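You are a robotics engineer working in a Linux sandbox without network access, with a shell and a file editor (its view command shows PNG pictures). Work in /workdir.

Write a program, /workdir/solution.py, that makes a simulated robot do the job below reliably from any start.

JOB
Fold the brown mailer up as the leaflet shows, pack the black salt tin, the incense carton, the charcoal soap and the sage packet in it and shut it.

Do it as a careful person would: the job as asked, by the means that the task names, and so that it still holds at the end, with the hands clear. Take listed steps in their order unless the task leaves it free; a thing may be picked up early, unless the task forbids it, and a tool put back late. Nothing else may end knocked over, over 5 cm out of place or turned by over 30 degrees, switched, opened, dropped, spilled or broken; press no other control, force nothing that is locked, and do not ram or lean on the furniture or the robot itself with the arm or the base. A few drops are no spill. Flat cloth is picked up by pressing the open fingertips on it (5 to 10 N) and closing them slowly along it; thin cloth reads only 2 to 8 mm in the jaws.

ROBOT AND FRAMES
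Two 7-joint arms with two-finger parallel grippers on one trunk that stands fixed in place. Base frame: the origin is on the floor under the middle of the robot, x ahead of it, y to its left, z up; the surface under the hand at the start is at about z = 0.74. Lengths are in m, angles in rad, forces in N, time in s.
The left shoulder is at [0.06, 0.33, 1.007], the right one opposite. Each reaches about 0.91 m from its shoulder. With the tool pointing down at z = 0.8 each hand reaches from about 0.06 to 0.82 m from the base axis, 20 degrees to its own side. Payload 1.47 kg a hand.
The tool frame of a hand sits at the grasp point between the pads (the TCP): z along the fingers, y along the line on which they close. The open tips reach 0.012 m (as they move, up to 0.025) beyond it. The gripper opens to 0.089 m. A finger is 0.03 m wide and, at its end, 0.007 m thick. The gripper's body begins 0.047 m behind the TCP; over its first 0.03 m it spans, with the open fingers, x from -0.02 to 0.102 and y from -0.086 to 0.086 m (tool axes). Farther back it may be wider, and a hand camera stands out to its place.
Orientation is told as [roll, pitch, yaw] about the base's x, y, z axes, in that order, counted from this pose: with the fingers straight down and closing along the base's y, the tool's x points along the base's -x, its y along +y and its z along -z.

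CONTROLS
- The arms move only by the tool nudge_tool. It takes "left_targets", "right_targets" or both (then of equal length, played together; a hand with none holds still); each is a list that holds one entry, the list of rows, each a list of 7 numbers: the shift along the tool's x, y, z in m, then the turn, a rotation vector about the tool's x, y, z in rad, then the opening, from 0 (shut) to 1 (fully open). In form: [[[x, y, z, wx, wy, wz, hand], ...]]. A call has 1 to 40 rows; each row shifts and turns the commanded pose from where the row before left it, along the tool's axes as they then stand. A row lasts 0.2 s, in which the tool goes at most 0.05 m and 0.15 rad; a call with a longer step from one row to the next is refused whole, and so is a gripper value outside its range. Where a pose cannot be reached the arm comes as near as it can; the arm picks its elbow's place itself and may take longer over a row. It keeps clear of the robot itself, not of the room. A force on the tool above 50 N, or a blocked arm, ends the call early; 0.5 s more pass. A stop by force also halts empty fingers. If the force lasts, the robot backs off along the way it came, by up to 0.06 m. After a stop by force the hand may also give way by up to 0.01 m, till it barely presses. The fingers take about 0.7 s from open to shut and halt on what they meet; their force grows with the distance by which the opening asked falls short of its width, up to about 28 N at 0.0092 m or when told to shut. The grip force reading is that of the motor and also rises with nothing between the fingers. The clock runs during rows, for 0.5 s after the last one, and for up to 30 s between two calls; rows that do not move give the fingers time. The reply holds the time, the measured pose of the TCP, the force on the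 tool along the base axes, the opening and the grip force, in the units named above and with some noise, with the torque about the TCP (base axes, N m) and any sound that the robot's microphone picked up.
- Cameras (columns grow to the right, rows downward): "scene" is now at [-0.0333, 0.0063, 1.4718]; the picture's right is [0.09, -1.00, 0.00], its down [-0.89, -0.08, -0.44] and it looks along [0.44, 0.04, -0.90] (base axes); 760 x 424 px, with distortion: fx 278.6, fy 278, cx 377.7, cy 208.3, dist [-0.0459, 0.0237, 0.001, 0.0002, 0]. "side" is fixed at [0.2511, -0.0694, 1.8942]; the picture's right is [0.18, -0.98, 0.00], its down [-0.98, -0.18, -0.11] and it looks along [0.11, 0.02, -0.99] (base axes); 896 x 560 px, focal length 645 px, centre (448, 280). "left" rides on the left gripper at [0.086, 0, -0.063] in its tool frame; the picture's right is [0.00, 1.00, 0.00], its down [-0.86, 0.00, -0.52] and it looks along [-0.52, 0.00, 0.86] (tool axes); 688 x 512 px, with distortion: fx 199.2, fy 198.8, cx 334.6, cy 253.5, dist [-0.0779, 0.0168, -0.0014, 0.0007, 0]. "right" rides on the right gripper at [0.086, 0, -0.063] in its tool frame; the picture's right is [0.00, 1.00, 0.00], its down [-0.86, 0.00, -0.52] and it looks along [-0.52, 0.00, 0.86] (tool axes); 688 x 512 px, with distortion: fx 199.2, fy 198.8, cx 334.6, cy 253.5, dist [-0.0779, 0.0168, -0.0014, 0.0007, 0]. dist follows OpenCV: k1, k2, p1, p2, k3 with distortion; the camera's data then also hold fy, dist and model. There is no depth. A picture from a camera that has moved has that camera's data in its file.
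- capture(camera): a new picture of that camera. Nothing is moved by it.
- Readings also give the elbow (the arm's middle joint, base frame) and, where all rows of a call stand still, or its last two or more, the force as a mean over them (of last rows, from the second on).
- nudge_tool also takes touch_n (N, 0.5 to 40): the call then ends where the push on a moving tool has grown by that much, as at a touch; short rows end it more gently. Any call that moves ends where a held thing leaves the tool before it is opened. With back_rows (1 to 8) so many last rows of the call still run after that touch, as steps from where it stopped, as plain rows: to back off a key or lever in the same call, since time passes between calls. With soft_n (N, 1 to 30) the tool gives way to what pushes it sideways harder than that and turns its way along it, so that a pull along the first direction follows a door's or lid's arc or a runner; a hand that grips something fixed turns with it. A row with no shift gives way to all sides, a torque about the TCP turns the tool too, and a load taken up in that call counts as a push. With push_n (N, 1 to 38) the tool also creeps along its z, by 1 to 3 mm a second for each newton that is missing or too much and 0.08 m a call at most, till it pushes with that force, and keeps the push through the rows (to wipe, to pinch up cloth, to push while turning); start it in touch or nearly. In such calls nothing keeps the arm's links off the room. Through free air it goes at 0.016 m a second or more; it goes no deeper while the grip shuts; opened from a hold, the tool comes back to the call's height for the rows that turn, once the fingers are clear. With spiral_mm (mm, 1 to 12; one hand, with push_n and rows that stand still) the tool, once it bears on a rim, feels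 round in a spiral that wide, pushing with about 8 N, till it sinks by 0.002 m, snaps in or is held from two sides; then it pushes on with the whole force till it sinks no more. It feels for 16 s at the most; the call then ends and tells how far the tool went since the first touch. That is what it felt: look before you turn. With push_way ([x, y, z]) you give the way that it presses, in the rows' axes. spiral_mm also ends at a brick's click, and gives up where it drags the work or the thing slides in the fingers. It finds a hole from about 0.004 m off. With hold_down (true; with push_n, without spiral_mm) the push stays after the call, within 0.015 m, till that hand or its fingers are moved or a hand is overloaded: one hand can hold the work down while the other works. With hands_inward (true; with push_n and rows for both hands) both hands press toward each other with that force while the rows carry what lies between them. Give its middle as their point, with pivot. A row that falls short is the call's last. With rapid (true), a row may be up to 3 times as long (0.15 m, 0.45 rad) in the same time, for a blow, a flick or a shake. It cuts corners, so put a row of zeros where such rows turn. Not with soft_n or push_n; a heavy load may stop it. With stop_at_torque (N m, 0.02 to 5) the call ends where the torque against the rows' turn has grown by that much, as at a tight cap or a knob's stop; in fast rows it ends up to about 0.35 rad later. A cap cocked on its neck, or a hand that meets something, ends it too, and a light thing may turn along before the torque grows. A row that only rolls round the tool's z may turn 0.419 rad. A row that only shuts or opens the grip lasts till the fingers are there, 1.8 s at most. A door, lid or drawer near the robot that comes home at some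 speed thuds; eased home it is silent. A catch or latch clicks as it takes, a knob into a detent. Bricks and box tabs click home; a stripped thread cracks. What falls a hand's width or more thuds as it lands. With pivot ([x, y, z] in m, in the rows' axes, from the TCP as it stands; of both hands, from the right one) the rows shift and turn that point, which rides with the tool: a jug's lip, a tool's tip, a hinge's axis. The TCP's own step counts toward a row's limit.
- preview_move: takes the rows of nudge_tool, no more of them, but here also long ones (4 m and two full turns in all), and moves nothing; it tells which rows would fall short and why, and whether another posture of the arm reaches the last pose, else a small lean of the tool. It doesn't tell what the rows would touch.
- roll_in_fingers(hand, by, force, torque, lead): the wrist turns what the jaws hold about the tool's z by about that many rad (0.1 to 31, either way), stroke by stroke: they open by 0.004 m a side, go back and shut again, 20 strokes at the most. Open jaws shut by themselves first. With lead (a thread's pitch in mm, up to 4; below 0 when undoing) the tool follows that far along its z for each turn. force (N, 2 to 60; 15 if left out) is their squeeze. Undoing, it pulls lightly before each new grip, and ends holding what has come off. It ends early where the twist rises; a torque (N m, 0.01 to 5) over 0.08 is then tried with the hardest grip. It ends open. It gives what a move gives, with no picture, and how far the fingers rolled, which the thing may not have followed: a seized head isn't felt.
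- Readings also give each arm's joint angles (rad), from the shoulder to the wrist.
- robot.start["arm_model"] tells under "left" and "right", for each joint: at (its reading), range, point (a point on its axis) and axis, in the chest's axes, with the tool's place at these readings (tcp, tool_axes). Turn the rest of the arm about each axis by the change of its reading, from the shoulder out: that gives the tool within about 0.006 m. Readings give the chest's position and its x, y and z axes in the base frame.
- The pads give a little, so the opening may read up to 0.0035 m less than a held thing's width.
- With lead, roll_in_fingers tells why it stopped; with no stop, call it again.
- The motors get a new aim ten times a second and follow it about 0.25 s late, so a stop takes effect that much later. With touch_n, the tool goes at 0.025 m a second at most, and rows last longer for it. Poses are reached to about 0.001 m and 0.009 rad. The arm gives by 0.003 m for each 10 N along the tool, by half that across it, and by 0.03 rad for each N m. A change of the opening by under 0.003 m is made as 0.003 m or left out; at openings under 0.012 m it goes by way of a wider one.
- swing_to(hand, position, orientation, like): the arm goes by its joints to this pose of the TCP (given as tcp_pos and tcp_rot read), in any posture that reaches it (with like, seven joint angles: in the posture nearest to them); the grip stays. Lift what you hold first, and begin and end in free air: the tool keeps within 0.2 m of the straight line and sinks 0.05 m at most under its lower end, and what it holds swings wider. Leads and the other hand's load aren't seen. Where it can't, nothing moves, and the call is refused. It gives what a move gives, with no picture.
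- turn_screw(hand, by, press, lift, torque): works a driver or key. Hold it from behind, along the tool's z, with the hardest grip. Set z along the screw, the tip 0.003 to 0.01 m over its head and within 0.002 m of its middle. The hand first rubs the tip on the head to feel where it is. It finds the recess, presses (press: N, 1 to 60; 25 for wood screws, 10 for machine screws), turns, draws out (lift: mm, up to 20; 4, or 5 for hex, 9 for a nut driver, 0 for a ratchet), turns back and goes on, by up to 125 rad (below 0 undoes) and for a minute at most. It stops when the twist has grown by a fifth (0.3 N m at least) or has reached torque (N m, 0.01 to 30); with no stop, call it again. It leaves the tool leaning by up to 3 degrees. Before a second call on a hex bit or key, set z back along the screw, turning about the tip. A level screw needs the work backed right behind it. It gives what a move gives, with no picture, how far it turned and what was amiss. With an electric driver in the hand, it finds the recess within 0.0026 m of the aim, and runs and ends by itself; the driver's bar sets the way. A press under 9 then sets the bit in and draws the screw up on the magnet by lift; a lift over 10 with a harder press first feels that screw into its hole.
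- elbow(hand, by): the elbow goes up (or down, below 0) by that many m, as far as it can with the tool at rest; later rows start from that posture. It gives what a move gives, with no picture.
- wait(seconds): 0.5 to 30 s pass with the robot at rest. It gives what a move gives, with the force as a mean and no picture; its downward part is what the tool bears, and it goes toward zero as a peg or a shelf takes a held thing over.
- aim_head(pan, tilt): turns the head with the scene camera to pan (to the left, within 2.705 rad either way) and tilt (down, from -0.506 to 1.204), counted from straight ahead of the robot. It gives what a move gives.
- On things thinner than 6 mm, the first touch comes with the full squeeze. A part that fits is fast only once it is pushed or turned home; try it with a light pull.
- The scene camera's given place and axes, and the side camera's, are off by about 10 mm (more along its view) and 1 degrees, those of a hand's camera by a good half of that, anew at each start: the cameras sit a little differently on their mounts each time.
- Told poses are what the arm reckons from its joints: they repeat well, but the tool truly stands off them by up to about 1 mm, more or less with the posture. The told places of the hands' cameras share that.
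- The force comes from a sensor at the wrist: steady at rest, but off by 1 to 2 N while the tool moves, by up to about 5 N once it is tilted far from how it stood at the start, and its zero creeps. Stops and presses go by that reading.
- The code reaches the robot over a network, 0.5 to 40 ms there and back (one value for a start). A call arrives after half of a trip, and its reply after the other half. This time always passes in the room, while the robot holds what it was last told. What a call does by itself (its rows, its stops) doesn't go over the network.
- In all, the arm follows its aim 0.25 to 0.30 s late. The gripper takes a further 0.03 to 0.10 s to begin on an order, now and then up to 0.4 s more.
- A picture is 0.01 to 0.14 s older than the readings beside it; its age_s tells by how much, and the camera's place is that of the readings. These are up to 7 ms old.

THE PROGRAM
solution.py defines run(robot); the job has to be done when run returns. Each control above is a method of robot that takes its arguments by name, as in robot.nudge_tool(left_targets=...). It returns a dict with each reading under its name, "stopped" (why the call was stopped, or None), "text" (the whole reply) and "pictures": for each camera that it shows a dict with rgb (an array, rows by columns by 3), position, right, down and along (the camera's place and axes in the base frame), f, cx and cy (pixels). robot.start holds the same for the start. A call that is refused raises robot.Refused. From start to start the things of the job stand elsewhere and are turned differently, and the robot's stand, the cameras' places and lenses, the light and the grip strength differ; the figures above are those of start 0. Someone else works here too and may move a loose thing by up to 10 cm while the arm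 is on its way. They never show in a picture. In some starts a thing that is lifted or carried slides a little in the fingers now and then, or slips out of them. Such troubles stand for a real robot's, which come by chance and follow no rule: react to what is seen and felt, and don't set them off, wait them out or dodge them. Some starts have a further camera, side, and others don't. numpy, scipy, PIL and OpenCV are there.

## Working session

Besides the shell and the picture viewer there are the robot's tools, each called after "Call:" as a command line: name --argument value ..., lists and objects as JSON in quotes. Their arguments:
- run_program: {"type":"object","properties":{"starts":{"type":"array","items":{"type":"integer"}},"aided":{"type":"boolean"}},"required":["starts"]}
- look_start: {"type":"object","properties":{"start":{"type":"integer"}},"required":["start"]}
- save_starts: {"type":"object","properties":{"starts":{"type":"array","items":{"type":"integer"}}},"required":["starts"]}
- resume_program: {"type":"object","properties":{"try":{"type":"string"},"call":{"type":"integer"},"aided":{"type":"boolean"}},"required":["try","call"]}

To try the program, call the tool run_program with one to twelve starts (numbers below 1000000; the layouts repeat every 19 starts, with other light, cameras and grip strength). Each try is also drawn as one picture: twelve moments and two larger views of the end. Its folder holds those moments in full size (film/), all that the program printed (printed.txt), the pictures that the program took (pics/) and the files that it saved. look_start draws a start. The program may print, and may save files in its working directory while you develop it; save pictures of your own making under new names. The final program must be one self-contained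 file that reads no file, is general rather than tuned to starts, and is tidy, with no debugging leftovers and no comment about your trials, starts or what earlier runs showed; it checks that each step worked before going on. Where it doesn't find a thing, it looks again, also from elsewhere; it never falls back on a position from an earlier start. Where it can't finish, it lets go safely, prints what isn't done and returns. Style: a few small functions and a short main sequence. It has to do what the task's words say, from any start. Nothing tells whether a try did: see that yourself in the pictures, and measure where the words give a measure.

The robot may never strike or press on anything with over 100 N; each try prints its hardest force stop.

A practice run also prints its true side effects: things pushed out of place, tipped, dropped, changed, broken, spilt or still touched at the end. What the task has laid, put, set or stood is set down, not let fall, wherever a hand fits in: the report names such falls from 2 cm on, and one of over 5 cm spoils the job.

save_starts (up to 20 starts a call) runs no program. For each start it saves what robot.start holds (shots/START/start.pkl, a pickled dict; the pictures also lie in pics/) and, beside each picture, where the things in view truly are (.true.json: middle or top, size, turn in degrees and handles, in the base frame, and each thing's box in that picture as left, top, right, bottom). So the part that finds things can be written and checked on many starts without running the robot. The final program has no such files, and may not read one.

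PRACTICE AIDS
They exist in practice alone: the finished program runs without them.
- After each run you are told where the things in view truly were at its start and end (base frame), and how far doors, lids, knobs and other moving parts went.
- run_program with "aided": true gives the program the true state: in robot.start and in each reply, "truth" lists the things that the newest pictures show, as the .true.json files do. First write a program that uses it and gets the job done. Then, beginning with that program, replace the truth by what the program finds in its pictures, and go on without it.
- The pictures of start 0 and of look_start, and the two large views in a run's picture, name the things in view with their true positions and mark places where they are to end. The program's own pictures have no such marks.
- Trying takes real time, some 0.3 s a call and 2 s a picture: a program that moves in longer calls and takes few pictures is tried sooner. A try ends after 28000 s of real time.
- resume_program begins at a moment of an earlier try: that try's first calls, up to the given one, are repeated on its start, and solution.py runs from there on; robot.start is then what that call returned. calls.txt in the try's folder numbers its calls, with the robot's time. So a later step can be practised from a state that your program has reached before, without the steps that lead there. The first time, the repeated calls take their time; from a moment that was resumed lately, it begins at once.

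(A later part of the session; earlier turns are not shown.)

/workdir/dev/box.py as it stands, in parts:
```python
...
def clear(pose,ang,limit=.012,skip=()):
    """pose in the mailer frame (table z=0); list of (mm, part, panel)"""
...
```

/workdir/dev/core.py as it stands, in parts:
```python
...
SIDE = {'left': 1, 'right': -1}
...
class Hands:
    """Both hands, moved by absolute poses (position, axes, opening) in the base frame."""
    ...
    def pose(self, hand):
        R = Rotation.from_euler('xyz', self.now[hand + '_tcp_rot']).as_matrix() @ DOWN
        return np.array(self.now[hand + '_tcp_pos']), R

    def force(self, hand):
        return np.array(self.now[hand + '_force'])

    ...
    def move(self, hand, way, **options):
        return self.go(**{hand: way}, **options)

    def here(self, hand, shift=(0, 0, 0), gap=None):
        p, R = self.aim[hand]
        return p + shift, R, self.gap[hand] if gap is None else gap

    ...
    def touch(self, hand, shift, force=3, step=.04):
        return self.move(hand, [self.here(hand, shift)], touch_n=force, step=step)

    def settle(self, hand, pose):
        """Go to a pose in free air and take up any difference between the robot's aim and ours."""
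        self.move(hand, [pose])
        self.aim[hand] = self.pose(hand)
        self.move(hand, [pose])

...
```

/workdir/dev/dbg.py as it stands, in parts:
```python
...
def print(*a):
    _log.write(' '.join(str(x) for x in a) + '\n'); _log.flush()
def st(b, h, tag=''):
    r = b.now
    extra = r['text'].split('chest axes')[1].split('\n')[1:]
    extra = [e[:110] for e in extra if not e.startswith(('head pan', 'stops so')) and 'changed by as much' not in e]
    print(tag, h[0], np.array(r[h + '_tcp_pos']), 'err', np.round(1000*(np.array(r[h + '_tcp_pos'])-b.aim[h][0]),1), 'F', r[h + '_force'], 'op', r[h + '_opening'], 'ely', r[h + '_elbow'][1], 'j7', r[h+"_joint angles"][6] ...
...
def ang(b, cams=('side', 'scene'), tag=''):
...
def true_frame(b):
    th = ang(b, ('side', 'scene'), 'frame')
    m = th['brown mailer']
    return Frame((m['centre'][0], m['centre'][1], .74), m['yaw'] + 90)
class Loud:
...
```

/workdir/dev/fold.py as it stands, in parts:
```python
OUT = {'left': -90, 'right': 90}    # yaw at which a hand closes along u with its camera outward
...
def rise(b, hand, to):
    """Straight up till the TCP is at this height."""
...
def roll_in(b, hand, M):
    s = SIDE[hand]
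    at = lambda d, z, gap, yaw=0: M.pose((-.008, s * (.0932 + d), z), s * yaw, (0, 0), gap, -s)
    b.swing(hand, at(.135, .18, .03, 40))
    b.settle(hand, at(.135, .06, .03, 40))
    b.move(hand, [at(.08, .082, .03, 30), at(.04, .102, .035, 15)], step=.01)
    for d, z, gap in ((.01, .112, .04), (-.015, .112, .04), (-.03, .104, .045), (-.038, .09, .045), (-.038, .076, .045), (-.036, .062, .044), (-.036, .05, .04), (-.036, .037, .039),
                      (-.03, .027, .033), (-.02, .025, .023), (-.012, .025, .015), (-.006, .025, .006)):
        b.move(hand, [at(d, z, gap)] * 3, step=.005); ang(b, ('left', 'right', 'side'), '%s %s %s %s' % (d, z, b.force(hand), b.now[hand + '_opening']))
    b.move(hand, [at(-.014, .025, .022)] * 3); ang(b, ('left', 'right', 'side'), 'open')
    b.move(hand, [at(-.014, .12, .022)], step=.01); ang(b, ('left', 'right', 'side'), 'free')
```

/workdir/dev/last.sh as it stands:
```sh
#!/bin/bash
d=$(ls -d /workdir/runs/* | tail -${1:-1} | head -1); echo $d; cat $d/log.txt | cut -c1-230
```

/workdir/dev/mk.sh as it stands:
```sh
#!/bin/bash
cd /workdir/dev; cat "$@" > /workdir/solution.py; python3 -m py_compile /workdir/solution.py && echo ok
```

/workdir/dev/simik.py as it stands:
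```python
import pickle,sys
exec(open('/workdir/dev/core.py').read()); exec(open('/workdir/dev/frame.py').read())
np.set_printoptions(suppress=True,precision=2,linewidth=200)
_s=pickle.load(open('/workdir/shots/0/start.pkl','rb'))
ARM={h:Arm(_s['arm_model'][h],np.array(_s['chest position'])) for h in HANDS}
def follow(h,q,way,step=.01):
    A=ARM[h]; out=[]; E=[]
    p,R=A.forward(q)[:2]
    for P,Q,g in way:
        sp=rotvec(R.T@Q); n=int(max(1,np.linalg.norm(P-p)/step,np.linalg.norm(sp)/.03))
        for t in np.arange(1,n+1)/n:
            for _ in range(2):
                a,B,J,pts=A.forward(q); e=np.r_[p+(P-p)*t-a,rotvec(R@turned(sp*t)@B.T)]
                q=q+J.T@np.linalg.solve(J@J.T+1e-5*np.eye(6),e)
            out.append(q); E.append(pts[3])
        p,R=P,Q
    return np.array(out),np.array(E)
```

Call:
run_program --starts '[9]' --aided true

```text
start 9: the program crashed; ended at 331 s after 289 calls; force stops 1, the hardest at 50 N; side effects: order box is still touched; order box left side is still touched; order box left inner is still touched; picture: runs/031_start9/film.png
truly, at the start (base frame, m): brown mailer middle [0.398, 0.009, 0.741], turned -92.0 degrees; black salt tin middle [0.326, 0.359, 0.749], turned -58.0 degrees; brown mailer inside top [0.402, 0.009, 0.743], turned -92.0 degrees; incense carton middle [0.258, 0.19, 0.749], turned 6.0 degrees; charcoal soap middle [0.264, -0.26, 0.749], turned 136.0 degrees; sage packet middle [0.381, -0.389, 0.749], turned 146.0 degrees; leaflet middle [0.625, -0.392, 0.873], turned -91.0 degrees; brown mailer left outer wall middle [0.402, 0.134, 0.741], turned to -0.0 degrees (shut 90.0, open 0.0); brown mailer left back ear middle [0.489, 0.121, 0.741], turned to 0.0 degrees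 (shut 90.0, open 0.0); brown mailer left wall top middle [0.404, 0.169, 0.741], turned to 0.0 degrees (shut 90.0, open 0.0); brown mailer left inner wall middle [0.405, 0.203, 0.741], turned to 0.0 degrees (shut 90.0, open 0.0); brown mailer right lid wing middle [0.569, -0.103, 0.741], turned to 0.0 degrees (shut 90.0, open 0.0); brown mailer right back ear middle [0.48, -0.109, 0.741], turned to 0.0 degrees (shut 90.0, open 0.0); brown mailer left front ear middle [0.315, 0.127, 0.741], turned to -0.0 degrees (shut 90.0, open 0.0); brown mailer back wall middle [0.486, 0.006, 0.741], turned to -0.0 degrees (shut 90.0, open 0.0); brown mailer left lid wing middle [0.576, 0.108, 0.741], turned to 0.0 degrees (shut 90.0, open 0.0)
truly, at the end (base frame, m): brown mailer middle [0.397, 0.008, 0.741], turned -93.0 degrees; black salt tin middle [0.326, 0.359, 0.749], turned -58.0 degrees; brown mailer inside top [0.401, 0.008, 0.743], turned -93.0 degrees; incense carton middle [0.258, 0.19, 0.749], turned 6.0 degrees; charcoal soap middle [0.264, -0.26, 0.749], turned 136.0 degrees; sage packet middle [0.381, -0.389, 0.749], turned 146.0 degrees; brown mailer left wall top middle [0.401, 0.1, 0.808], turned to 29.1 degrees (shut 90.0, open 0.0); brown mailer left inner wall middle [0.4, 0.078, 0.787], turned to 109.9 degrees (shut 90.0, open 0.0); brown mailer left outer wall middle [0.401, 0.102, 0.773], turned to 89.3 degrees (shut 90.0, open 0.0); brown mailer left front ear middle [0.36, 0.1, 0.778], turned to 89.3 degrees (shut 90.0, open 0.0); brown mailer right front ear middle [0.35, -0.087, 0.777], turned to 73.0 degrees (shut 90.0, open 0.0); brown mailer left back ear middle [0.444, 0.096, 0.778], turned to 89.2 degrees (shut 90.0, open 0.0); brown mailer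 right back ear middle [0.437, -0.091, 0.778], turned to 73.0 degrees (shut 90.0, open 0.0); brown mailer right outer wall middle [0.391, -0.117, 0.742], turned to 0.1 degrees (shut 90.0, open 0.0); brown mailer front wall middle [0.331, 0.011, 0.771], turned to 73.0 degrees (shut 90.0, open 0.0); brown mailer back wall middle [0.464, 0.005, 0.771], turned to 70.7 degrees (shut 90.0, open 0.0)
truly, parts that move: brown mailer left outer wall turns from 90 (shut) to 0 (open) degrees: -0 at the start, -0 to 90 on the way, 89.3 at the end; brown mailer left back ear turns from 90 (shut) to 0 (open) degrees: 0 at the start, -1.2 to 104.2 on the way, 89.2 at the end; brown mailer left wall top turns from 90 (shut) to 0 (open) degrees: 0 at the start, -0.1 to 56.1 on the way, 29.1 at the end; brown mailer left inner wall turns from 90 (shut) to 0 (open) degrees: 0 at the start, 0 to 110.5 on the way, 109.9 at the end; brown mailer right lid wing turns from 90 (shut) to 0 (open) degrees: 0 at the start, -1 to 0.2 on the way, -1 at the end; brown mailer right back ear turns from 90 (shut) to 0 (open) degrees: 0 at the start, -3.1 to 104.1 on the way, 73 at the end; brown mailer left front ear turns from 90 (shut) to 0 (open) degrees: -0 at the start, -12.6 to 90.5 on the way, 89.3 at the end; brown mailer back wall turns from 90 (shut) to 0 (open) degrees: -0 at the start, -0 to 77.4 on the way, 70.7 at the end
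Traceback (most recent call last):
  File "solution.py", line 413, in run
    roll_in(b, 'left', true_frame(b))
    ~~~~~~~^^^^^^^^^^^^^^^^^^^^^^^^^^
  File "solution.py", line 392, in roll_in
    b.move(hand, [at(-.014, .12, .022)], step=.01); ang(b, ('left', 'right', 'side'), 'free')
    ~~~~~~^^^^^^^^^^^^^^^^^^^^^^^^^^^^^^^^^^^^^^^^
  File "solution.py", line 116, in move
    return self.go(**{hand: way}, **options)
           ~~~~~~~^^^^^^^^^^^^^^^^^^^^^^^^^^
  File "solution.py", line 194, in _loud_go
    if r and 'limit' in self.now['stopped']: raise RuntimeError(self.now['stopped'])
                                             ^^^^^^^^^^^^^^^^^^^^^^^^^^^^^^^^^^^^^^^
RuntimeError: stopped in row 2 (right hand): the force on the tool passed its limit at 50 N (the readings are from after the stop); the commanded pose is now the measured one
```

```bash
cd /workdir; dev/last.sh | grep -v '^load' | sed 's/M \[[^]]*\] //' | cut -c1-170
```

```text
/workdir/runs/031_start9
frame -92.0 0 
 r [ 0.4233 -0.0369  0.7659] err [0. 0. 0.] F [-2.8, -0.8, 36.0] op 0.0 ely -0.2459 j7 2.105
frame -92.0 0 
t 6.7 N 10.3 F [-10.3   1.1   0. ] -92.0 0 fw=4.5
t 13.3 N 10.9 F [-11.5   0.2  -1.1] -92.0 0 fw=9.4
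t 20.0 N 11.6 F [-12.7   0.9  -1. ] -92.0 0 fw=14.8
t 26.7 N 11.4 F [-12.6   0.7   0.2] -92.0 0 fw=20.6
t 33.3 N 13.5 F [-14.2   1.8   2.9] -92.0 0 fw=26.6
t 40.0 N 12.0 F [-12.7   1.9   3.5] -92.0 0 fw=33.6
free -92.0 0 fw=13
 l [ 0.286  -0.015   0.7837] err [ 0.1  1.1 -0.2] F [-0.1, 0.3, -0.2] op 0.0405 ely 0.2659 j7 2.857
frame -92.0 0 fw=13
 l [0.4233 0.0769 0.7909] err [-1.  -0.3  1.7] F [-4.4, 1.9, 7.1] op 0.0892 ely 0.2889 j7 2.557
top -92.0 0 fw=141 lfe=-12.6 rfe=-12.6
free -92.0 0 fw=80 lfe=-1 rfe=-1
frame -92.0 0 fw=80 rfe=-1
  SHORT right [ 0.4165 -0.0423  0.7705] [ -6.8  -5.4 -19.4] [0.415, 0.473, 0.188, 2.007, 0.148, 0.956, 2.096] None
 r [0.5443 0.0009 0.7661] err [0. 0. 0.] F [-0.9, -1.2, 34.4] op 0.0 ely -0.2029 j7 2.548
frame -93.0 0 fw=79.9
t 6.4 N 12.4 F [12.3 -2.6  0.1] -92.0 0 fw=79.9 tf=5.8
t 12.8 N 11.2 F [11.4 -2.5 -0.3] -92.0 0 fw=79.9 tf=10
t 19.2 N 10.6 F [11.2 -2.2 -0.3] -92.0 0 fw=79.9 tf=15.8
t 25.6 N 11.2 F [11.7 -2.3  1.2] -92.0 0 fw=79.9 tf=22.7
t 32.0 N 10.7 F [11.2 -2.   2.2] -92.0 0 fw=79.9 tf=28.6
free -92.0 0 fw=79.9 tf=11
 l [0.6815 0.0214 0.7789] err [ 0.1  0.  -0.3] F [-0.2, 0.1, 0.3] op 0.0405 ely 0.207 j7 1.97
frame -93.0 0 fw=79.8 rfe=-1 tf=11
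top -92.0 0 bw=137 fw=79.8 l=15.2 rbe=-3.1 rfe=-1 riw=0.3 rwt=-0.3 tf=13.3
free -92.0 0 bw=77.4 fw=79.6 l=4.3 rbe=-1.2 rfe=-1 riw=0.3 rwt=-0.3 tf=11.2
calls 116
frame -92.0 0 bw=77.4 fw=79.8 l=4.3 rbe=-1.2 rfe=-1 riw=0.3 rwt=-0.3
 l [0.409  0.1322 0.78  ] err [-0.8  0.6  0. ] F [-0.1, 1.1, -0.3] op 0.0252 ely 0.2849 j7 0.93
free -92.0 0 bw=71.9 fw=79.6 lbe=73.1 lfe=-1 rbe=-1.2 rfe=-1 riw=0.3 rwt=-0.3
 l [0.3569 0.134  0.7762] err [0.8 0.4 1.3] F [0.1, 0.5, -0.6] op 0.0 ely 0.3032 j7 -2.779
free -92.0 0 bw=71.9 fw=76.7 lbe=73.1 lfe=73.4 rbe=-1.2 rfe=-1 riw=0.3 rwt=-0.3
  #141 nudge: stopped in row 2 (right hand): the held thing left the tool; the commanded pose is now the measured one
frame -92.0 0 bw=71.9 fw=76.7 lbe=73.1 lfe=73.4 llw=-0.4 rbe=-1.2 rfe=-1 rwt=-0.3
frame -92.0 0 bw=72 fw=76.6 lbe=73.1 lfe=73.4 llw=-0.4 l=3.6
 r [ 0.4004 -0.1208  0.781 ] err [-0.6 -0.4  1. ] F [-0.1, 0.2, 0.3] op 0.0252 ely -0.2789 j7 1.004
free -92.0 0 bw=71.9 fw=76.7 lbe=73.1 lfe=73.3 rbe=73.1 rfe=-1 rwt=-0.3
 r [ 0.3474 -0.119   0.7744] err [ 0.1 -0.3 -0.5] F [0.3, 0.0, 0.2] op 0.0 ely -0.2989 j7 -2.588
free -92.0 0 bw=71.9 fw=77.9 lbe=73.1 lfe=73.3 rbe=73.1 rfe=73.1 rwt=-0.3
  #179 nudge: stopped in row 2 (left hand): the held thing left the tool; the commanded pose is now the measured one
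calls 182
frame -92.0 0 bw=71.9 fw=77.9 lbe=73.1 lfe=73.3 llw=-0.4 rbe=73.1 rfe=73.1 rlw=-1 rwt=-0.3
frame -92.0 0 bw=71.8 fw=77.7 lfe=73.3 l=3.3 rbe=73 rfe=73.1 rlw=-1 rwt=-0.3
calls 194
t 6.1 N 5.7 F [0.  5.7 0.2] -92.0 0 bw=71.8 fw=77.7 lfe=73.3 liw=2.6 low=0.3 lwt=2.7 rbe=73 rfe=73.1 rwt=-0.3
t 12.2 N 6.2 F [1.1 6.2 0.5] -92.0 0 bw=71.8 fw=77.7 lfe=73.3 liw=5.6 low=0.4 lwt=5.6 rbe=73 rfe=73.1 rwt=-0.3
t 18.3 N 5.9 F [-0.5  5.9  0.9] -92.0 0 bw=71.8 fw=77.7 lfe=73.3 liw=8.3 low=0.6 lwt=8.4 rbe=73 rfe=73 rwt=-0.3
t 24.4 N 6.8 F [-0.8  6.9  1.4] -92.0 0 bw=71.8 fw=77.7 lfe=73.3 liw=11.4 low=0.8 lwt=11.4 rbe=73 rfe=73 rwt=-0.3
t 30.6 N 6.2 F [-0.7  6.3  1.6] -92.0 0 bw=71.8 fw=77.7 lfe=73.3 liw=14.1 low=1.1 lwt=14.2 rbe=73 rfe=73 rwt=-0.3
t 36.7 N 5.3 F [-1.2  5.4  1.7] -92.0 0 bw=71.8 fw=77.7 lfe=73.3 liw=17.2 low=0.8 lwt=18.2 rbe=73 rfe=73 rwt=-0.3
t 42.8 N 5.3 F [-0.8  5.1  2.3] -92.0 0 bw=71.8 fw=77.7 lfe=73.3 liw=21.2 lwt=21.8 rbe=73 rfe=73 rwt=-0.3
t 48.9 N 6.0 F [-0.7  5.4  3.3] -92.0 0 bw=71.8 fw=77.7 lfe=73.3 liw=27.3 lwt=23.1 rbe=73 rfe=73 rwt=-0.3
t 55.0 N 6.8 F [-2.   5.3  4.6] -92.0 0 bw=71.8 fw=77.7 lfe=73.3 liw=33.4 lwt=23.1 rbe=73 rfe=73 rwt=-0.3
free -92.0 0 bw=71.8 fw=77.7 lfe=73.3 liw=13.1 lwt=8.5 rbe=73 rfe=73 rwt=-0.3
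 l [0.3919 0.2252 0.7917] err [ 0.3  0.7 -0.6] F [0.2, 0.2, 0.1] op 0.04 ely 0.319 j7 0.047
[0.5 1.2 1. ] -92.0 0 bw=69.8 fw=73.6 lfe=88.5 liw=23.5 low=87 lwt=18.8 rbe=73 rfe=73 rwt=-0.3
free -92.0 0 bw=69.8 fw=73.6 liw=14.1 l=3.3 rbe=73 rfe=73 rlw=-1 rwt=-0.3
calls 230
frame -92.0 0 bw=69.8 fw=73.6 liw=14.1 l=3.3 rbe=73 rfe=73 rlw=-1 rwt=-0.3
0.01 0.112 [-0.1  0.8  0. ] 0.0384 -92.0 0 bw=69.5 fw=72.5 liw=17.3 llw=-0.4 low=78.1 lwt=13.5 rbe=73 rfe=73 rwt=-0.3
-0.015 0.112 [-0.1  0.7  0.7] 0.0384 -92.0 0 bw=69.5 fw=72.5 lfe=88.4 liw=19.9 low=87 lwt=15.5 rbe=73 rfe=73 rwt=-0.3
-0.03 0.104 [-0.2  1.1  1.2] 0.0452 -92.0 0 bw=69.5 fw=72.5 lfe=90.5 liw=25.8 low=90 lwt=20 rbe=73 rfe=73 rwt=-0.3
-0.038 0.09 [1.1 0.5 2.2] 0.0456 -92.0 0 bw=69.5 fw=72.5 lbe=91 lfe=90.5 liw=35.4 low=89.7 lwt=28.6 rbe=73 rfe=73
-0.038 0.076 [ 0.8 -0.3  1.8] 0.0456 -92.0 0 bw=69.5 fw=72.5 lbe=88.1 lfe=88.3 liw=42 low=86.6 lwt=43.1 rbe=73 rfe=73
-0.036 0.062 [ 0.3 -0.1  2.9] 0.0456 -92.0 0 bw=69.5 fw=72.5 lbe=87.4 lfe=87.6 liw=47.8 low=84.9 lwt=56.1 rbe=73 rfe=73
-0.036 0.05 [0.5 0.2 2.6] 0.0388 -92.0 0 bw=69.5 fw=72.5 lbe=89 lfe=88.6 liw=77.6 low=87.6 lwt=44 rbe=73 rfe=73
-0.036 0.037 [0.2 0.4 5.3] 0.0396 -92.0 0 bw=69.6 fw=72.5 lbe=88.9 lfe=89 liw=93.4 low=88.5 lwt=39.1 rbe=73 rfe=73
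-0.03 0.027 [-5.8  1.  18.7] 0.036 -92.0 0 bw=69.8 fw=72.6 lbe=89.1 lfe=89.2 liw=105.3 low=89.1 lwt=32.5 rbe=73 rfe=73
-0.02 0.025 [-5.8 -6.3 18.5] 0.0351 -92.0 0 bw=70 fw=72.6 lbe=89.2 lfe=89.2 liw=108.8 low=89.2 lwt=30.1 rbe=73 rfe=73
-0.012 0.025 [ -4.7 -14.1  15.5] 0.0349 -92.0 0 bw=70.1 fw=72.7 lbe=89.2 lfe=89.3 liw=109.6 low=89.3 lwt=29.5 rbe=73 rfe=73
-0.006 0.025 [ -4.4 -16.2  15. ] 0.0349 -92.0 0 bw=70.3 fw=72.8 lbe=89.2 lfe=89.3 liw=110 low=89.3 lwt=29.5 rbe=73 rfe=73
open -92.0 0 bw=70.6 fw=72.9 lbe=89.2 lfe=89.3 liw=110.5 low=89.3 lwt=29.2 rbe=73 rfe=73
  #289 nudge: stopped in row 2 (right hand): the force on the tool passed its limit at 50 N (the readings are from after the stop); the commanded pose is now the measured
```

```bash
cd /workdir
cat >> dev/fold.py <<'E'


def hold_ears(b, hand, M):
    """Draw the front and back walls upright by the slanted ends of the ears on this side, and keep them so."""
    def at(deg, dz):
        a = np.radians(deg)
        return M.pose((0, SIDE[hand] * .102, .0665 * np.cos(a) + dz), OUT[hand], (-2, 0), 2 * (.0503 - .0665 * np.sin(a)))

    b.move(hand, [at(18, .04)])
    b.settle(hand, at(18, .012))
    b.touch(hand, (0, 0, -.02), 2)
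    dz = b.pose(hand)[0][2] - at(18, 0)[0][2] - .0012; st(b, hand, dz)
    for t in (18, 23, 28, 33, 37, 41):
        b.move(hand, [at(t, dz)] * 3); ang(b, ('left', 'right', 'side'), '%s %s %s' % (t, b.force(hand), b.now[hand + '_opening']))
    b.move(hand, [b.here(hand)] * 6, push_n=12, hold_down=True); ang(b, ('left', 'right', 'side'), '%s %s' % (b.force(hand), b.now[hand + '_opening']))
E
cat > dev/e14.py <<'E'
def run(robot):
    b = Hands(Loud(robot)); M = true_frame(b)
    rise(b, 'right', .85)
    M = true_frame(b)
    hold_ears(b, 'right', M)
    print('calls', b.robot.n)
    roll_in(b, 'left', true_frame(b))
    print('calls', b.robot.n)
E
dev/mk.sh core.py dbg.py frame.py fold.py e14.py
```

```text
ok
```

Call:
resume_program --try "031_start9" --call 230 --aided true

```text
start 9: the program ran to its end; ended at 348 s after 100 calls; force stops 0; side effects: order box right front ear is still touched; order box right dust is still touched; order box right back ear is still touched; picture: runs/032_start9/film.png
truly, at the start (base frame, m): brown mailer middle [0.398, 0.009, 0.741], turned -92.0 degrees; black salt tin middle [0.326, 0.359, 0.749], turned -58.0 degrees; brown mailer inside top [0.402, 0.009, 0.743], turned -92.0 degrees; incense carton middle [0.258, 0.19, 0.749], turned 6.0 degrees; charcoal soap middle [0.264, -0.26, 0.749], turned 136.0 degrees; sage packet middle [0.381, -0.389, 0.749], turned 146.0 degrees; leaflet middle [0.625, -0.392, 0.873], turned -91.0 degrees; brown mailer left outer wall middle [0.402, 0.134, 0.741], turned to -0.0 degrees (shut 90.0, open 0.0); brown mailer left back ear middle [0.489, 0.121, 0.741], turned to 0.0 degrees (shut 90.0, open 0.0); brown mailer left wall top middle [0.404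, 0.169, 0.741], turned to 0.0 degrees (shut 90.0, open 0.0); brown mailer left inner wall middle [0.405, 0.203, 0.741], turned to 0.0 degrees (shut 90.0, open 0.0); brown mailer right lid wing middle [0.569, -0.103, 0.741], turned to 0.0 degrees (shut 90.0, open 0.0); brown mailer right back ear middle [0.48, -0.109, 0.741], turned to 0.0 degrees (shut 90.0, open 0.0); brown mailer left front ear middle [0.315, 0.127, 0.741], turned to -0.0 degrees (shut 90.0, open 0.0); brown mailer back wall middle [0.486, 0.006, 0.741], turned to -0.0 degrees (shut 90.0, open 0.0); brown mailer left lid wing middle [0.576, 0.108, 0.741], turned to 0.0 degrees (shut 90.0, open 0.0)
truly, at the end (base frame, m): brown mailer middle [0.398, 0.016, 0.753], turned -93.0 degrees; black salt tin middle [0.326, 0.359, 0.749], turned -58.0 degrees; brown mailer inside top [0.401, 0.016, 0.755], turned -93.0 degrees; incense carton middle [0.258, 0.19, 0.749], turned 6.0 degrees; charcoal soap middle [0.264, -0.26, 0.749], turned 136.0 degrees; sage packet middle [0.381, -0.389, 0.749], turned 146.0 degrees; brown mailer right back ear middle [0.426, -0.088, 0.771], turned to 66.8 degrees (shut 90.0, open 0.0); brown mailer left inner wall middle [0.402, 0.113, 0.84], turned to 39.3 degrees (shut 90.0, open 0.0); brown mailer right front ear middle [0.358, -0.086, 0.771], turned to 64.1 degrees (shut 90.0, open 0.0); brown mailer right outer wall middle [0.392, -0.108, 0.741], turned to 7.4 degrees (shut 90.0, open 0.0); brown mailer left lid wing middle [0.46, 0.103, 0.884], turned to -0.4 degrees (shut 90.0, open 0.0); brown mailer left wall top middle [0.403, 0.141, 0.822], turned to 54.5 degrees (shut 90.0, open 0.0); brown mailer right lid wing middle [0.451, -0.106, 0.857], turned to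 -2.0 degrees (shut 90.0, open 0.0); brown mailer right wall top middle [0.39, -0.143, 0.741], turned to -0.0 degrees (shut 90.0, open 0.0); brown mailer left front ear middle [0.369, 0.105, 0.796], turned to 85.0 degrees (shut 90.0, open 0.0); brown mailer left outer wall middle [0.402, 0.126, 0.792], turned to 50.1 degrees (shut 90.0, open 0.0)
truly, parts that move: brown mailer left outer wall turns from 90 (shut) to 0 (open) degrees: -0 at the start, -0 to 90.3 on the way, 50.1 at the end; brown mailer left back ear turns from 90 (shut) to 0 (open) degrees: 0 at the start, -1.2 to 104.2 on the way, 89.5 at the end; brown mailer left wall top turns from 90 (shut) to 0 (open) degrees: 0 at the start, -0.1 to 99 on the way, 54.5 at the end; brown mailer left inner wall turns from 90 (shut) to 0 (open) degrees: 0 at the start, 0 to 74 on the way, 39.3 at the end; brown mailer right lid wing turns from 90 (shut) to 0 (open) degrees: 0 at the start, -3.4 to 0.2 on the way, -2 at the end; brown mailer right back ear turns from 90 (shut) to 0 (open) degrees: 0 at the start, -3.1 to 104.1 on the way, 66.8 at the end; brown mailer left front ear turns from 90 (shut) to 0 (open) degrees: -0 at the start, -12.6 to 89.9 on the way, 85 at the end; brown mailer back wall turns from 90 (shut) to 0 (open) degrees: -0 at the start, -0 to 89.3 on the way, 89.3 at the end
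```

```bash
cd /workdir; dev/last.sh | grep -v '^load' | cut -c1-190
```

```text
/workdir/runs/032_start9
frame M [0.396, 0.008, 0.741] -92.0 0 bw=69.8 fw=73.6 liw=14.1 l=3.3 rbe=73 rfe=73 rlw=-1 rwt=-0.3
  SHORT right [ 0.3821 -0.0587  0.8305] [ -6.9  -5.4 -19.5] [0.372, 0.066, 0.326, 2.403, -0.035, 0.675, 2.328] None
frame M [0.395, 0.007, 0.741] -92.0 0 bw=69.8 fw=73.6 liw=14.1 lwt=10.3 l=3.3 rbe=73 rfe=73 rlw=-1 rwt=-0.3
-0.0010270863389451256 r [ 0.3902 -0.0946  0.8244] err [0. 0. 0.] F [-0.2, -0.1, 0.5] op 0.0601 ely -0.2981 j7 2.269
18 [0.1 0.2 1.4] 0.0601 M [0.395, 0.007, 0.741] -92.0 0 bw=70.1 fw=76.6 liw=14.1 l=3.3 rbe=72.6 rfe=72.3 rlw=-1 rwt=-0.3
23 [-0.1 -0.4  0.6] 0.0496 M [0.395, 0.007, 0.741] -92.0 0 bw=73.9 fw=79.2 liw=14.1 l=3.2 rbe=72.2 rfe=71.3 rlw=-1 rwt=-0.3
28 [-0.2 -0.4  1.4] 0.0368 M [0.395, 0.007, 0.741] -92.0 0 bw=79.1 fw=80.2 liw=14.1 l=3.2 rbe=72.3 rfe=71.3 rlw=-1 rwt=-0.3
33 [-0.2 -0.4  2.4] 0.0267 M [0.395, 0.007, 0.741] -92.0 0 bw=81.4 fw=80.4 liw=14.1 l=3.1 rbe=72.2 rfe=71.3 rlw=-1 rwt=-0.3
37 [-0.8 -0.5  3.5] 0.0209 M [0.395, 0.007, 0.741] -92.0 0 bw=81.3 fw=78.5 liw=14.1 l=3 rbe=72 rfe=70.7 rlw=-1 rwt=-0.3
41 [-0.8 -0.1  2.9] 0.0127 M [0.396, 0.007, 0.741] -92.0 0 bw=85.5 fw=78.3 liw=14.1 l=3 rbe=71.9 rfe=70.6 rlw=-1 rwt=-0.3
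[ 1.1 -2.4 10.4] 0.0127 M [0.396, 0.007, 0.741] -92.0 0 bw=88.1 fw=83.4 liw=14.1 l=1.6 rbe=72.8 rfe=71.4 rlw=-1 rwt=-0.3
calls 38
frame M [0.396, 0.007, 0.741] -92.0 0 bw=88.1 fw=83.4 liw=14.1 l=1.6 rbe=72.8 rfe=71.4 rlw=-1 rwt=-0.3
0.01 0.112 [-0.1  0.7  0.1] 0.0388 M [0.396, 0.007, 0.742] -92.0 0 bw=90.6 fw=87.1 lfe=87.9 liw=19.3 llw=-0.4 low=76.5 lwt=15 rbe=72.7 rfe=71.2 rlw=-3 row=0.4 rwt=-0.3
-0.015 0.112 [0.3 0.5 0.2] 0.0388 M [0.396, 0.007, 0.742] -92.0 0 bw=90.6 fw=87.1 lfe=89.2 liw=20.2 llw=-0.4 low=86.9 lwt=16.1 rbe=72.7 rfe=71.1 rlw=-3.2 row=0.5 rwt=-0.3
-0.03 0.104 [0.5 0.8 0.5] 0.0452 M [0.396, 0.007, 0.742] -92.0 0 bw=91.1 fw=87.7 lfe=89.8 liw=25.2 llw=-0.4 low=90.3 lwt=21 rbe=72.8 rfe=71.2 rlw=-3.3 row=0.5 rwt=-0.3
-0.038 0.09 [0.4 0.2 1.6] 0.0456 M [0.396, 0.007, 0.741] -92.0 0 bw=91.1 fw=87.7 lfe=89.8 liw=35 llw=-0.4 low=90.3 lwt=29.1 rbe=72.9 rfe=71.3 rlw=-3.3 row=0.5 rwt=-0.3
-0.038 0.076 [ 0.2 -0.2  2. ] 0.0456 M [0.396, 0.007, 0.741] -92.0 0 bw=91.1 fw=87.7 lbe=89.4 lfe=89.3 liw=40.5 llw=-0.4 low=88.3 lwt=42.3 rbe=72.9 rfe=71.2 rlw=-3.3 row=0.5
-0.036 0.062 [0.7 0.  1.8] 0.0456 M [0.396, 0.007, 0.741] -92.0 0 bw=91.1 fw=87.7 lbe=89.3 lfe=89 liw=40.3 llw=-0.4 low=85.6 lwt=63 rbe=72.8 rfe=71.2 rlw=-3.3 row=0.5
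-0.036 0.05 [ 0.5 -0.3  1.9] 0.0405 M [0.396, 0.007, 0.741] -92.0 0 bw=91.1 fw=87.7 lbe=89.5 lfe=89.4 liw=40 llw=-0.4 low=89.1 lwt=78.1 rbe=72.9 rfe=71.2 rlw=-3.3 row=0.5
-0.036 0.037 [ 0.  -0.1  1.5] 0.0405 M [0.396, 0.008, 0.741] -92.0 0 bw=91.1 fw=87.7 lbe=89.4 lfe=89.3 liw=38.2 low=88.2 lwt=93.5 rbe=72.9 rfe=71.2 rlw=-3.3 row=0.5 rwt=-0.3
  #77 nudge: stopped in row 4 (left hand): the held thing left the tool; the commanded pose is now the measured one
-0.03 0.027 [ 0.3 -1.1  1.1] 0.034 M [0.396, 0.008, 0.741] -92.0 0 bw=91.1 fw=87.7 lbe=89.8 lfe=89.8 liw=47.1 low=90.3 lwt=98.9 rbe=72.9 rfe=71.2 rlw=-3.3 row=0.5 rwt=-0.3
-0.02 0.025 [-0.9 -2.2  1.4] 0.0232 M [0.397, 0.008, 0.741] -92.0 0 bw=91.1 fw=87.7 lbe=89.7 lfe=89.7 liw=60.4 low=90.1 lwt=98.9 rbe=72.8 rfe=71.2 rlw=-3.3 row=0.5 rwt=-0.3
-0.012 0.025 [-0.5 -3.7  1.3] 0.0211 M [0.397, 0.009, 0.742] -92.0 0 bw=91.1 fw=87.7 lbe=89.5 lfe=89.4 liw=69.5 low=89.1 lwt=93.2 rbe=72.3 rfe=70.5 rlw=-3.3 row=0.5 rwt=-0.3
-0.006 0.025 [-0.6 -5.6  2. ] 0.0209 M [0.397, 0.009, 0.741] -93.0 0 bw=91.1 fw=87.7 lbe=89.5 lfe=89.4 liw=72.3 low=89.1 lwt=91.2 rbe=72.2 rfe=70.3 rlw=-3.3 row=0.5 rwt=-0.3
open M [0.397, 0.009, 0.742] -93.0 0 bw=91.1 fw=88.3 lbe=89.5 lfe=89.4 liw=74 low=89 lwt=90 rbe=71.7 rfe=69.7 rlw=-3.4 row=0.5 rwt=-0.3
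free M [0.398, 0.016, 0.753] -93.0 7 bw=90 fw=87.7 lfe=85 liw=39.3 llw=-0.4 low=50.1 lwt=54.5 rbe=66.8 rfe=64.1 rlw=-2 row=7.4
calls 100
```

```bash
cd /workdir; python3 - <<'E'
s=open('dev/fold.py').read()
i=s.index("    for d, z, gap in ((.01, .112"); j=s.index('def hold_ears')
s=s[:i]+'''    way = [at(d, z, gap) for d, z, gap in ((.01, .112, .04), (-.015, .112, .04), (-.03, .104, .045), (-.038, .09, .045), (-.038, .076, .045), (-.036, .062, .044),
                                           (-.036, .05, .04), (-.036, .037, .039), (-.032, .022, .035), (-.027, .011, .03))]
    b.move(hand, way, step=.004); ang(b, ('left', 'right', 'side'), b.force(hand))
    print('calls', b.robot.n)
    for _ in range(8):
        width = b.now[hand + '_opening'] - .002
        b.move(hand, [at(.0015 - width, .011, width)[:2] + (0,)] * 1 + [], step=.04) if 0 else None
        p, R, _ = at(.0015 - width, .011, width)
        b.gap[hand] = 0
        b.move(hand, [(p, R, 0)] * 6); ang(b, ('left', 'right', 'side'), '%s %s %s' % (b.force(hand), b.now[hand + '_opening'], b.now[hand + '_gripper_force']))
    b.move(hand, [at(-.017, .011, .028)] * 5); ang(b, ('left', 'right', 'side'), 'open')


'''+s[j:]
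s=s.replace("        b.move(hand, [at(.0015 - width, .011, width)[:2] + (0,)] * 1 + [], step=.04) if 0 else None\n","")
open('dev/fold.py','w').write(s)
E
cat > dev/e14.py <<'E'
def run(robot):
    b = Hands(Loud(robot))
    roll_in(b, 'left', true_frame(b))
    print('calls', b.robot.n)
E
dev/mk.sh core.py dbg.py frame.py fold.py e14.py; sed -n 262,272p runs/032_start9/calls.txt
```

```text
ok
262 313.8 s capture
263 313.8 s capture
264 313.8 s capture
265 315.6 s nudge_tool
266 315.6 s capture
267 315.6 s capture
268 315.6 s capture
269 315.7 s capture
270 315.7 s capture
271 319.0 s swing_to
272 320.1 s nudge_tool
```

Call:
resume_program --try "032_start9" --call 268 --aided true

```text
start 9: the program ran to its end; ended at 351 s after 47 calls; force stops 0; side effects: order box right dust is still touched; order box right back ear is still touched; picture: runs/033_start9/film.png
truly, at the start (base frame, m): brown mailer middle [0.398, 0.009, 0.741], turned -92.0 degrees; black salt tin middle [0.326, 0.359, 0.749], turned -58.0 degrees; brown mailer inside top [0.402, 0.009, 0.743], turned -92.0 degrees; incense carton middle [0.258, 0.19, 0.749], turned 6.0 degrees; charcoal soap middle [0.264, -0.26, 0.749], turned 136.0 degrees; sage packet middle [0.381, -0.389, 0.749], turned 146.0 degrees; leaflet middle [0.625, -0.392, 0.873], turned -91.0 degrees; brown mailer left outer wall middle [0.402, 0.134, 0.741], turned to -0.0 degrees (shut 90.0, open 0.0); brown mailer left back ear middle [0.489, 0.121, 0.741], turned to 0.0 degrees (shut 90.0, open 0.0); brown mailer left wall top middle [0.404, 0.169, 0.741], turned to 0.0 degrees (shut 90.0, open 0.0); brown mailer left inner wall middle [0.405, 0.203, 0.741], turned to 0.0 degrees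 (shut 90.0, open 0.0); brown mailer right lid wing middle [0.569, -0.103, 0.741], turned to 0.0 degrees (shut 90.0, open 0.0); brown mailer right back ear middle [0.48, -0.109, 0.741], turned to 0.0 degrees (shut 90.0, open 0.0); brown mailer left front ear middle [0.315, 0.127, 0.741], turned to -0.0 degrees (shut 90.0, open 0.0); brown mailer back wall middle [0.486, 0.006, 0.741], turned to -0.0 degrees (shut 90.0, open 0.0); brown mailer left lid wing middle [0.576, 0.108, 0.741], turned to 0.0 degrees (shut 90.0, open 0.0)
truly, at the end (base frame, m): brown mailer middle [0.397, 0.008, 0.742], turned -92.0 degrees; black salt tin middle [0.326, 0.359, 0.749], turned -58.0 degrees; brown mailer inside top [0.401, 0.008, 0.743], turned -92.0 degrees; incense carton middle [0.258, 0.19, 0.749], turned 6.0 degrees; charcoal soap middle [0.264, -0.26, 0.749], turned 136.0 degrees; sage packet middle [0.381, -0.389, 0.749], turned 146.0 degrees; brown mailer left inner wall middle [0.4, 0.094, 0.776], turned to 107.1 degrees (shut 90.0, open 0.0); brown mailer left outer wall middle [0.4, 0.101, 0.774], turned to 89.9 degrees (shut 90.0, open 0.0); brown mailer left front ear middle [0.365, 0.099, 0.775], turned to 89.5 degrees (shut 90.0, open 0.0); brown mailer left wall top middle [0.4, 0.098, 0.806], turned to 71.9 degrees (shut 90.0, open 0.0); brown mailer right back ear middle [0.426, -0.092, 0.771], turned to 69.5 degrees (shut 90.0, open 0.0); brown mailer right front ear middle [0.355, -0.094, 0.774], turned to 58.2 degrees (shut 90.0, open 0.0); brown mailer right outer wall middle [0.393, -0.117, 0.742], turned to 0.2 degrees (shut 90.0, open 0.0); brown mailer right lid wing middle [0.451, -0.1, 0.86], turned to -2.9 degrees (shut 90.0, open 0.0); brown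 mailer right wall top middle [0.392, -0.152, 0.742], turned to -0.3 degrees (shut 90.0, open 0.0); brown mailer front wall middle [0.337, 0.01, 0.773], turned to 83.0 degrees (shut 90.0, open 0.0)
truly, parts that move: brown mailer left outer wall turns from 90 (shut) to 0 (open) degrees: -0 at the start, -0 to 90.3 on the way, 89.9 at the end; brown mailer left back ear turns from 90 (shut) to 0 (open) degrees: 0 at the start, 0 to 89.8 on the way, 89.5 at the end; brown mailer left wall top turns from 90 (shut) to 0 (open) degrees: 0 at the start, 0 to 98.2 on the way, 71.9 at the end; brown mailer left inner wall turns from 90 (shut) to 0 (open) degrees: 0 at the start, 0 to 109.5 on the way, 107.1 at the end; brown mailer right lid wing turns from 90 (shut) to 0 (open) degrees: 0 at the start, -3.3 to 0 on the way, -2.9 at the end; brown mailer right back ear turns from 90 (shut) to 0 (open) degrees: 0 at the start, 0 to 74.4 on the way, 69.5 at the end; brown mailer left front ear turns from 90 (shut) to 0 (open) degrees: -0 at the start, -0 to 89.8 on the way, 89.5 at the end; brown mailer back wall turns from 90 (shut) to 0 (open) degrees: -0 at the start, -0 to 89.5 on the way, 89.5 at the end
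```

```bash
cd /workdir; dev/last.sh | grep -v '^load' | cut -c1-190
```

```text
/workdir/runs/033_start9
frame M [0.396, 0.007, 0.741] -92.0 0 bw=88.1 fw=83.4 liw=14.1 l=1.6 rbe=72.8 rfe=71.4 rlw=-1 rwt=-0.3
[-0.2 -1.1  1.2] M [0.396, 0.007, 0.741] -92.0 0 bw=91.1 fw=87.7 lbe=89.5 lfe=89.4 liw=61.5 low=89.1 lwt=98.2 rbe=73 rfe=71.4 rlw=-3.3 rwt=-0.3
calls 11
[-1.1  8.8  4.8] 0.0092 24.0 M [0.397, 0.003, 0.741] -92.0 0 bw=90.6 fw=89.4 lbe=89.8 lfe=89.8 liw=109.5 low=90.3 lwt=70.6 rbe=74.4 rfe=72.7 rlw=-2.6 rwt=-0.3
[ 0.6 -2.5  1.8] 0.0092 23.9 M [0.397, 0.007, 0.741] -92.0 0 bw=91.1 fw=89.4 lbe=89.6 lfe=89.6 liw=109.1 low=90 lwt=71 rbe=71.2 rfe=60.8 rlw=-2.8 rwt=-0.3
[ 0.9 -2.6  1.8] 0.0092 23.8 M [0.397, 0.007, 0.742] -92.0 0 bw=91.1 fw=88.9 lbe=89.5 lfe=89.5 liw=109 low=90 lwt=71.1 rbe=71.1 rfe=60.3 rlw=-2.8 rwt=-0.3
[ 0.8 -2.6  1.4] 0.0092 24.1 M [0.397, 0.007, 0.742] -92.0 0 bw=91.1 fw=88.9 lbe=89.5 lfe=89.5 liw=109 low=90 lwt=71.1 rbe=69.4 rfe=58.3 rlw=-2.7 rwt=-0.3
[ 0.1 -2.4  2.2] 0.0092 24.0 M [0.397, 0.008, 0.741] -92.0 0 bw=91.1 fw=88.9 lbe=89.5 lfe=89.5 liw=108.9 low=90 lwt=71.2 rbe=69.6 rfe=58.2 rlw=-2.9 rwt=-0.3
[ 0.5 -2.4  1.5] 0.0092 24.1 M [0.397, 0.008, 0.742] -92.0 0 bw=91.1 fw=88.9 lbe=89.5 lfe=89.5 liw=108.8 low=89.9 lwt=71.3 rbe=69.6 rfe=58.2 rlw=-2.9 rwt=-0.3
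[ 0.5 -2.2  0.6] 0.0092 24.1 M [0.397, 0.008, 0.742] -92.0 0 bw=91.1 fw=88.9 lbe=89.5 lfe=89.5 liw=108.7 low=89.9 lwt=71.4 rbe=69.6 rfe=58.2 rlw=-2.9 rwt=-0.3
[ 0.8 -2.3  1.2] 0.0092 23.9 M [0.397, 0.008, 0.741] -92.0 0 bw=91.1 fw=88.9 lbe=89.5 lfe=89.5 liw=108.6 low=89.9 lwt=71.5 rbe=69.6 rfe=58.2 rlw=-2.9 rwt=-0.3
open M [0.397, 0.008, 0.742] -92.0 0 bw=91.1 fw=83.1 lbe=89.5 lfe=89.5 liw=107.1 low=89.9 lwt=71.9 rbe=69.5 rfe=58.2 rlw=-2.9 rwt=-0.3
calls 47
```

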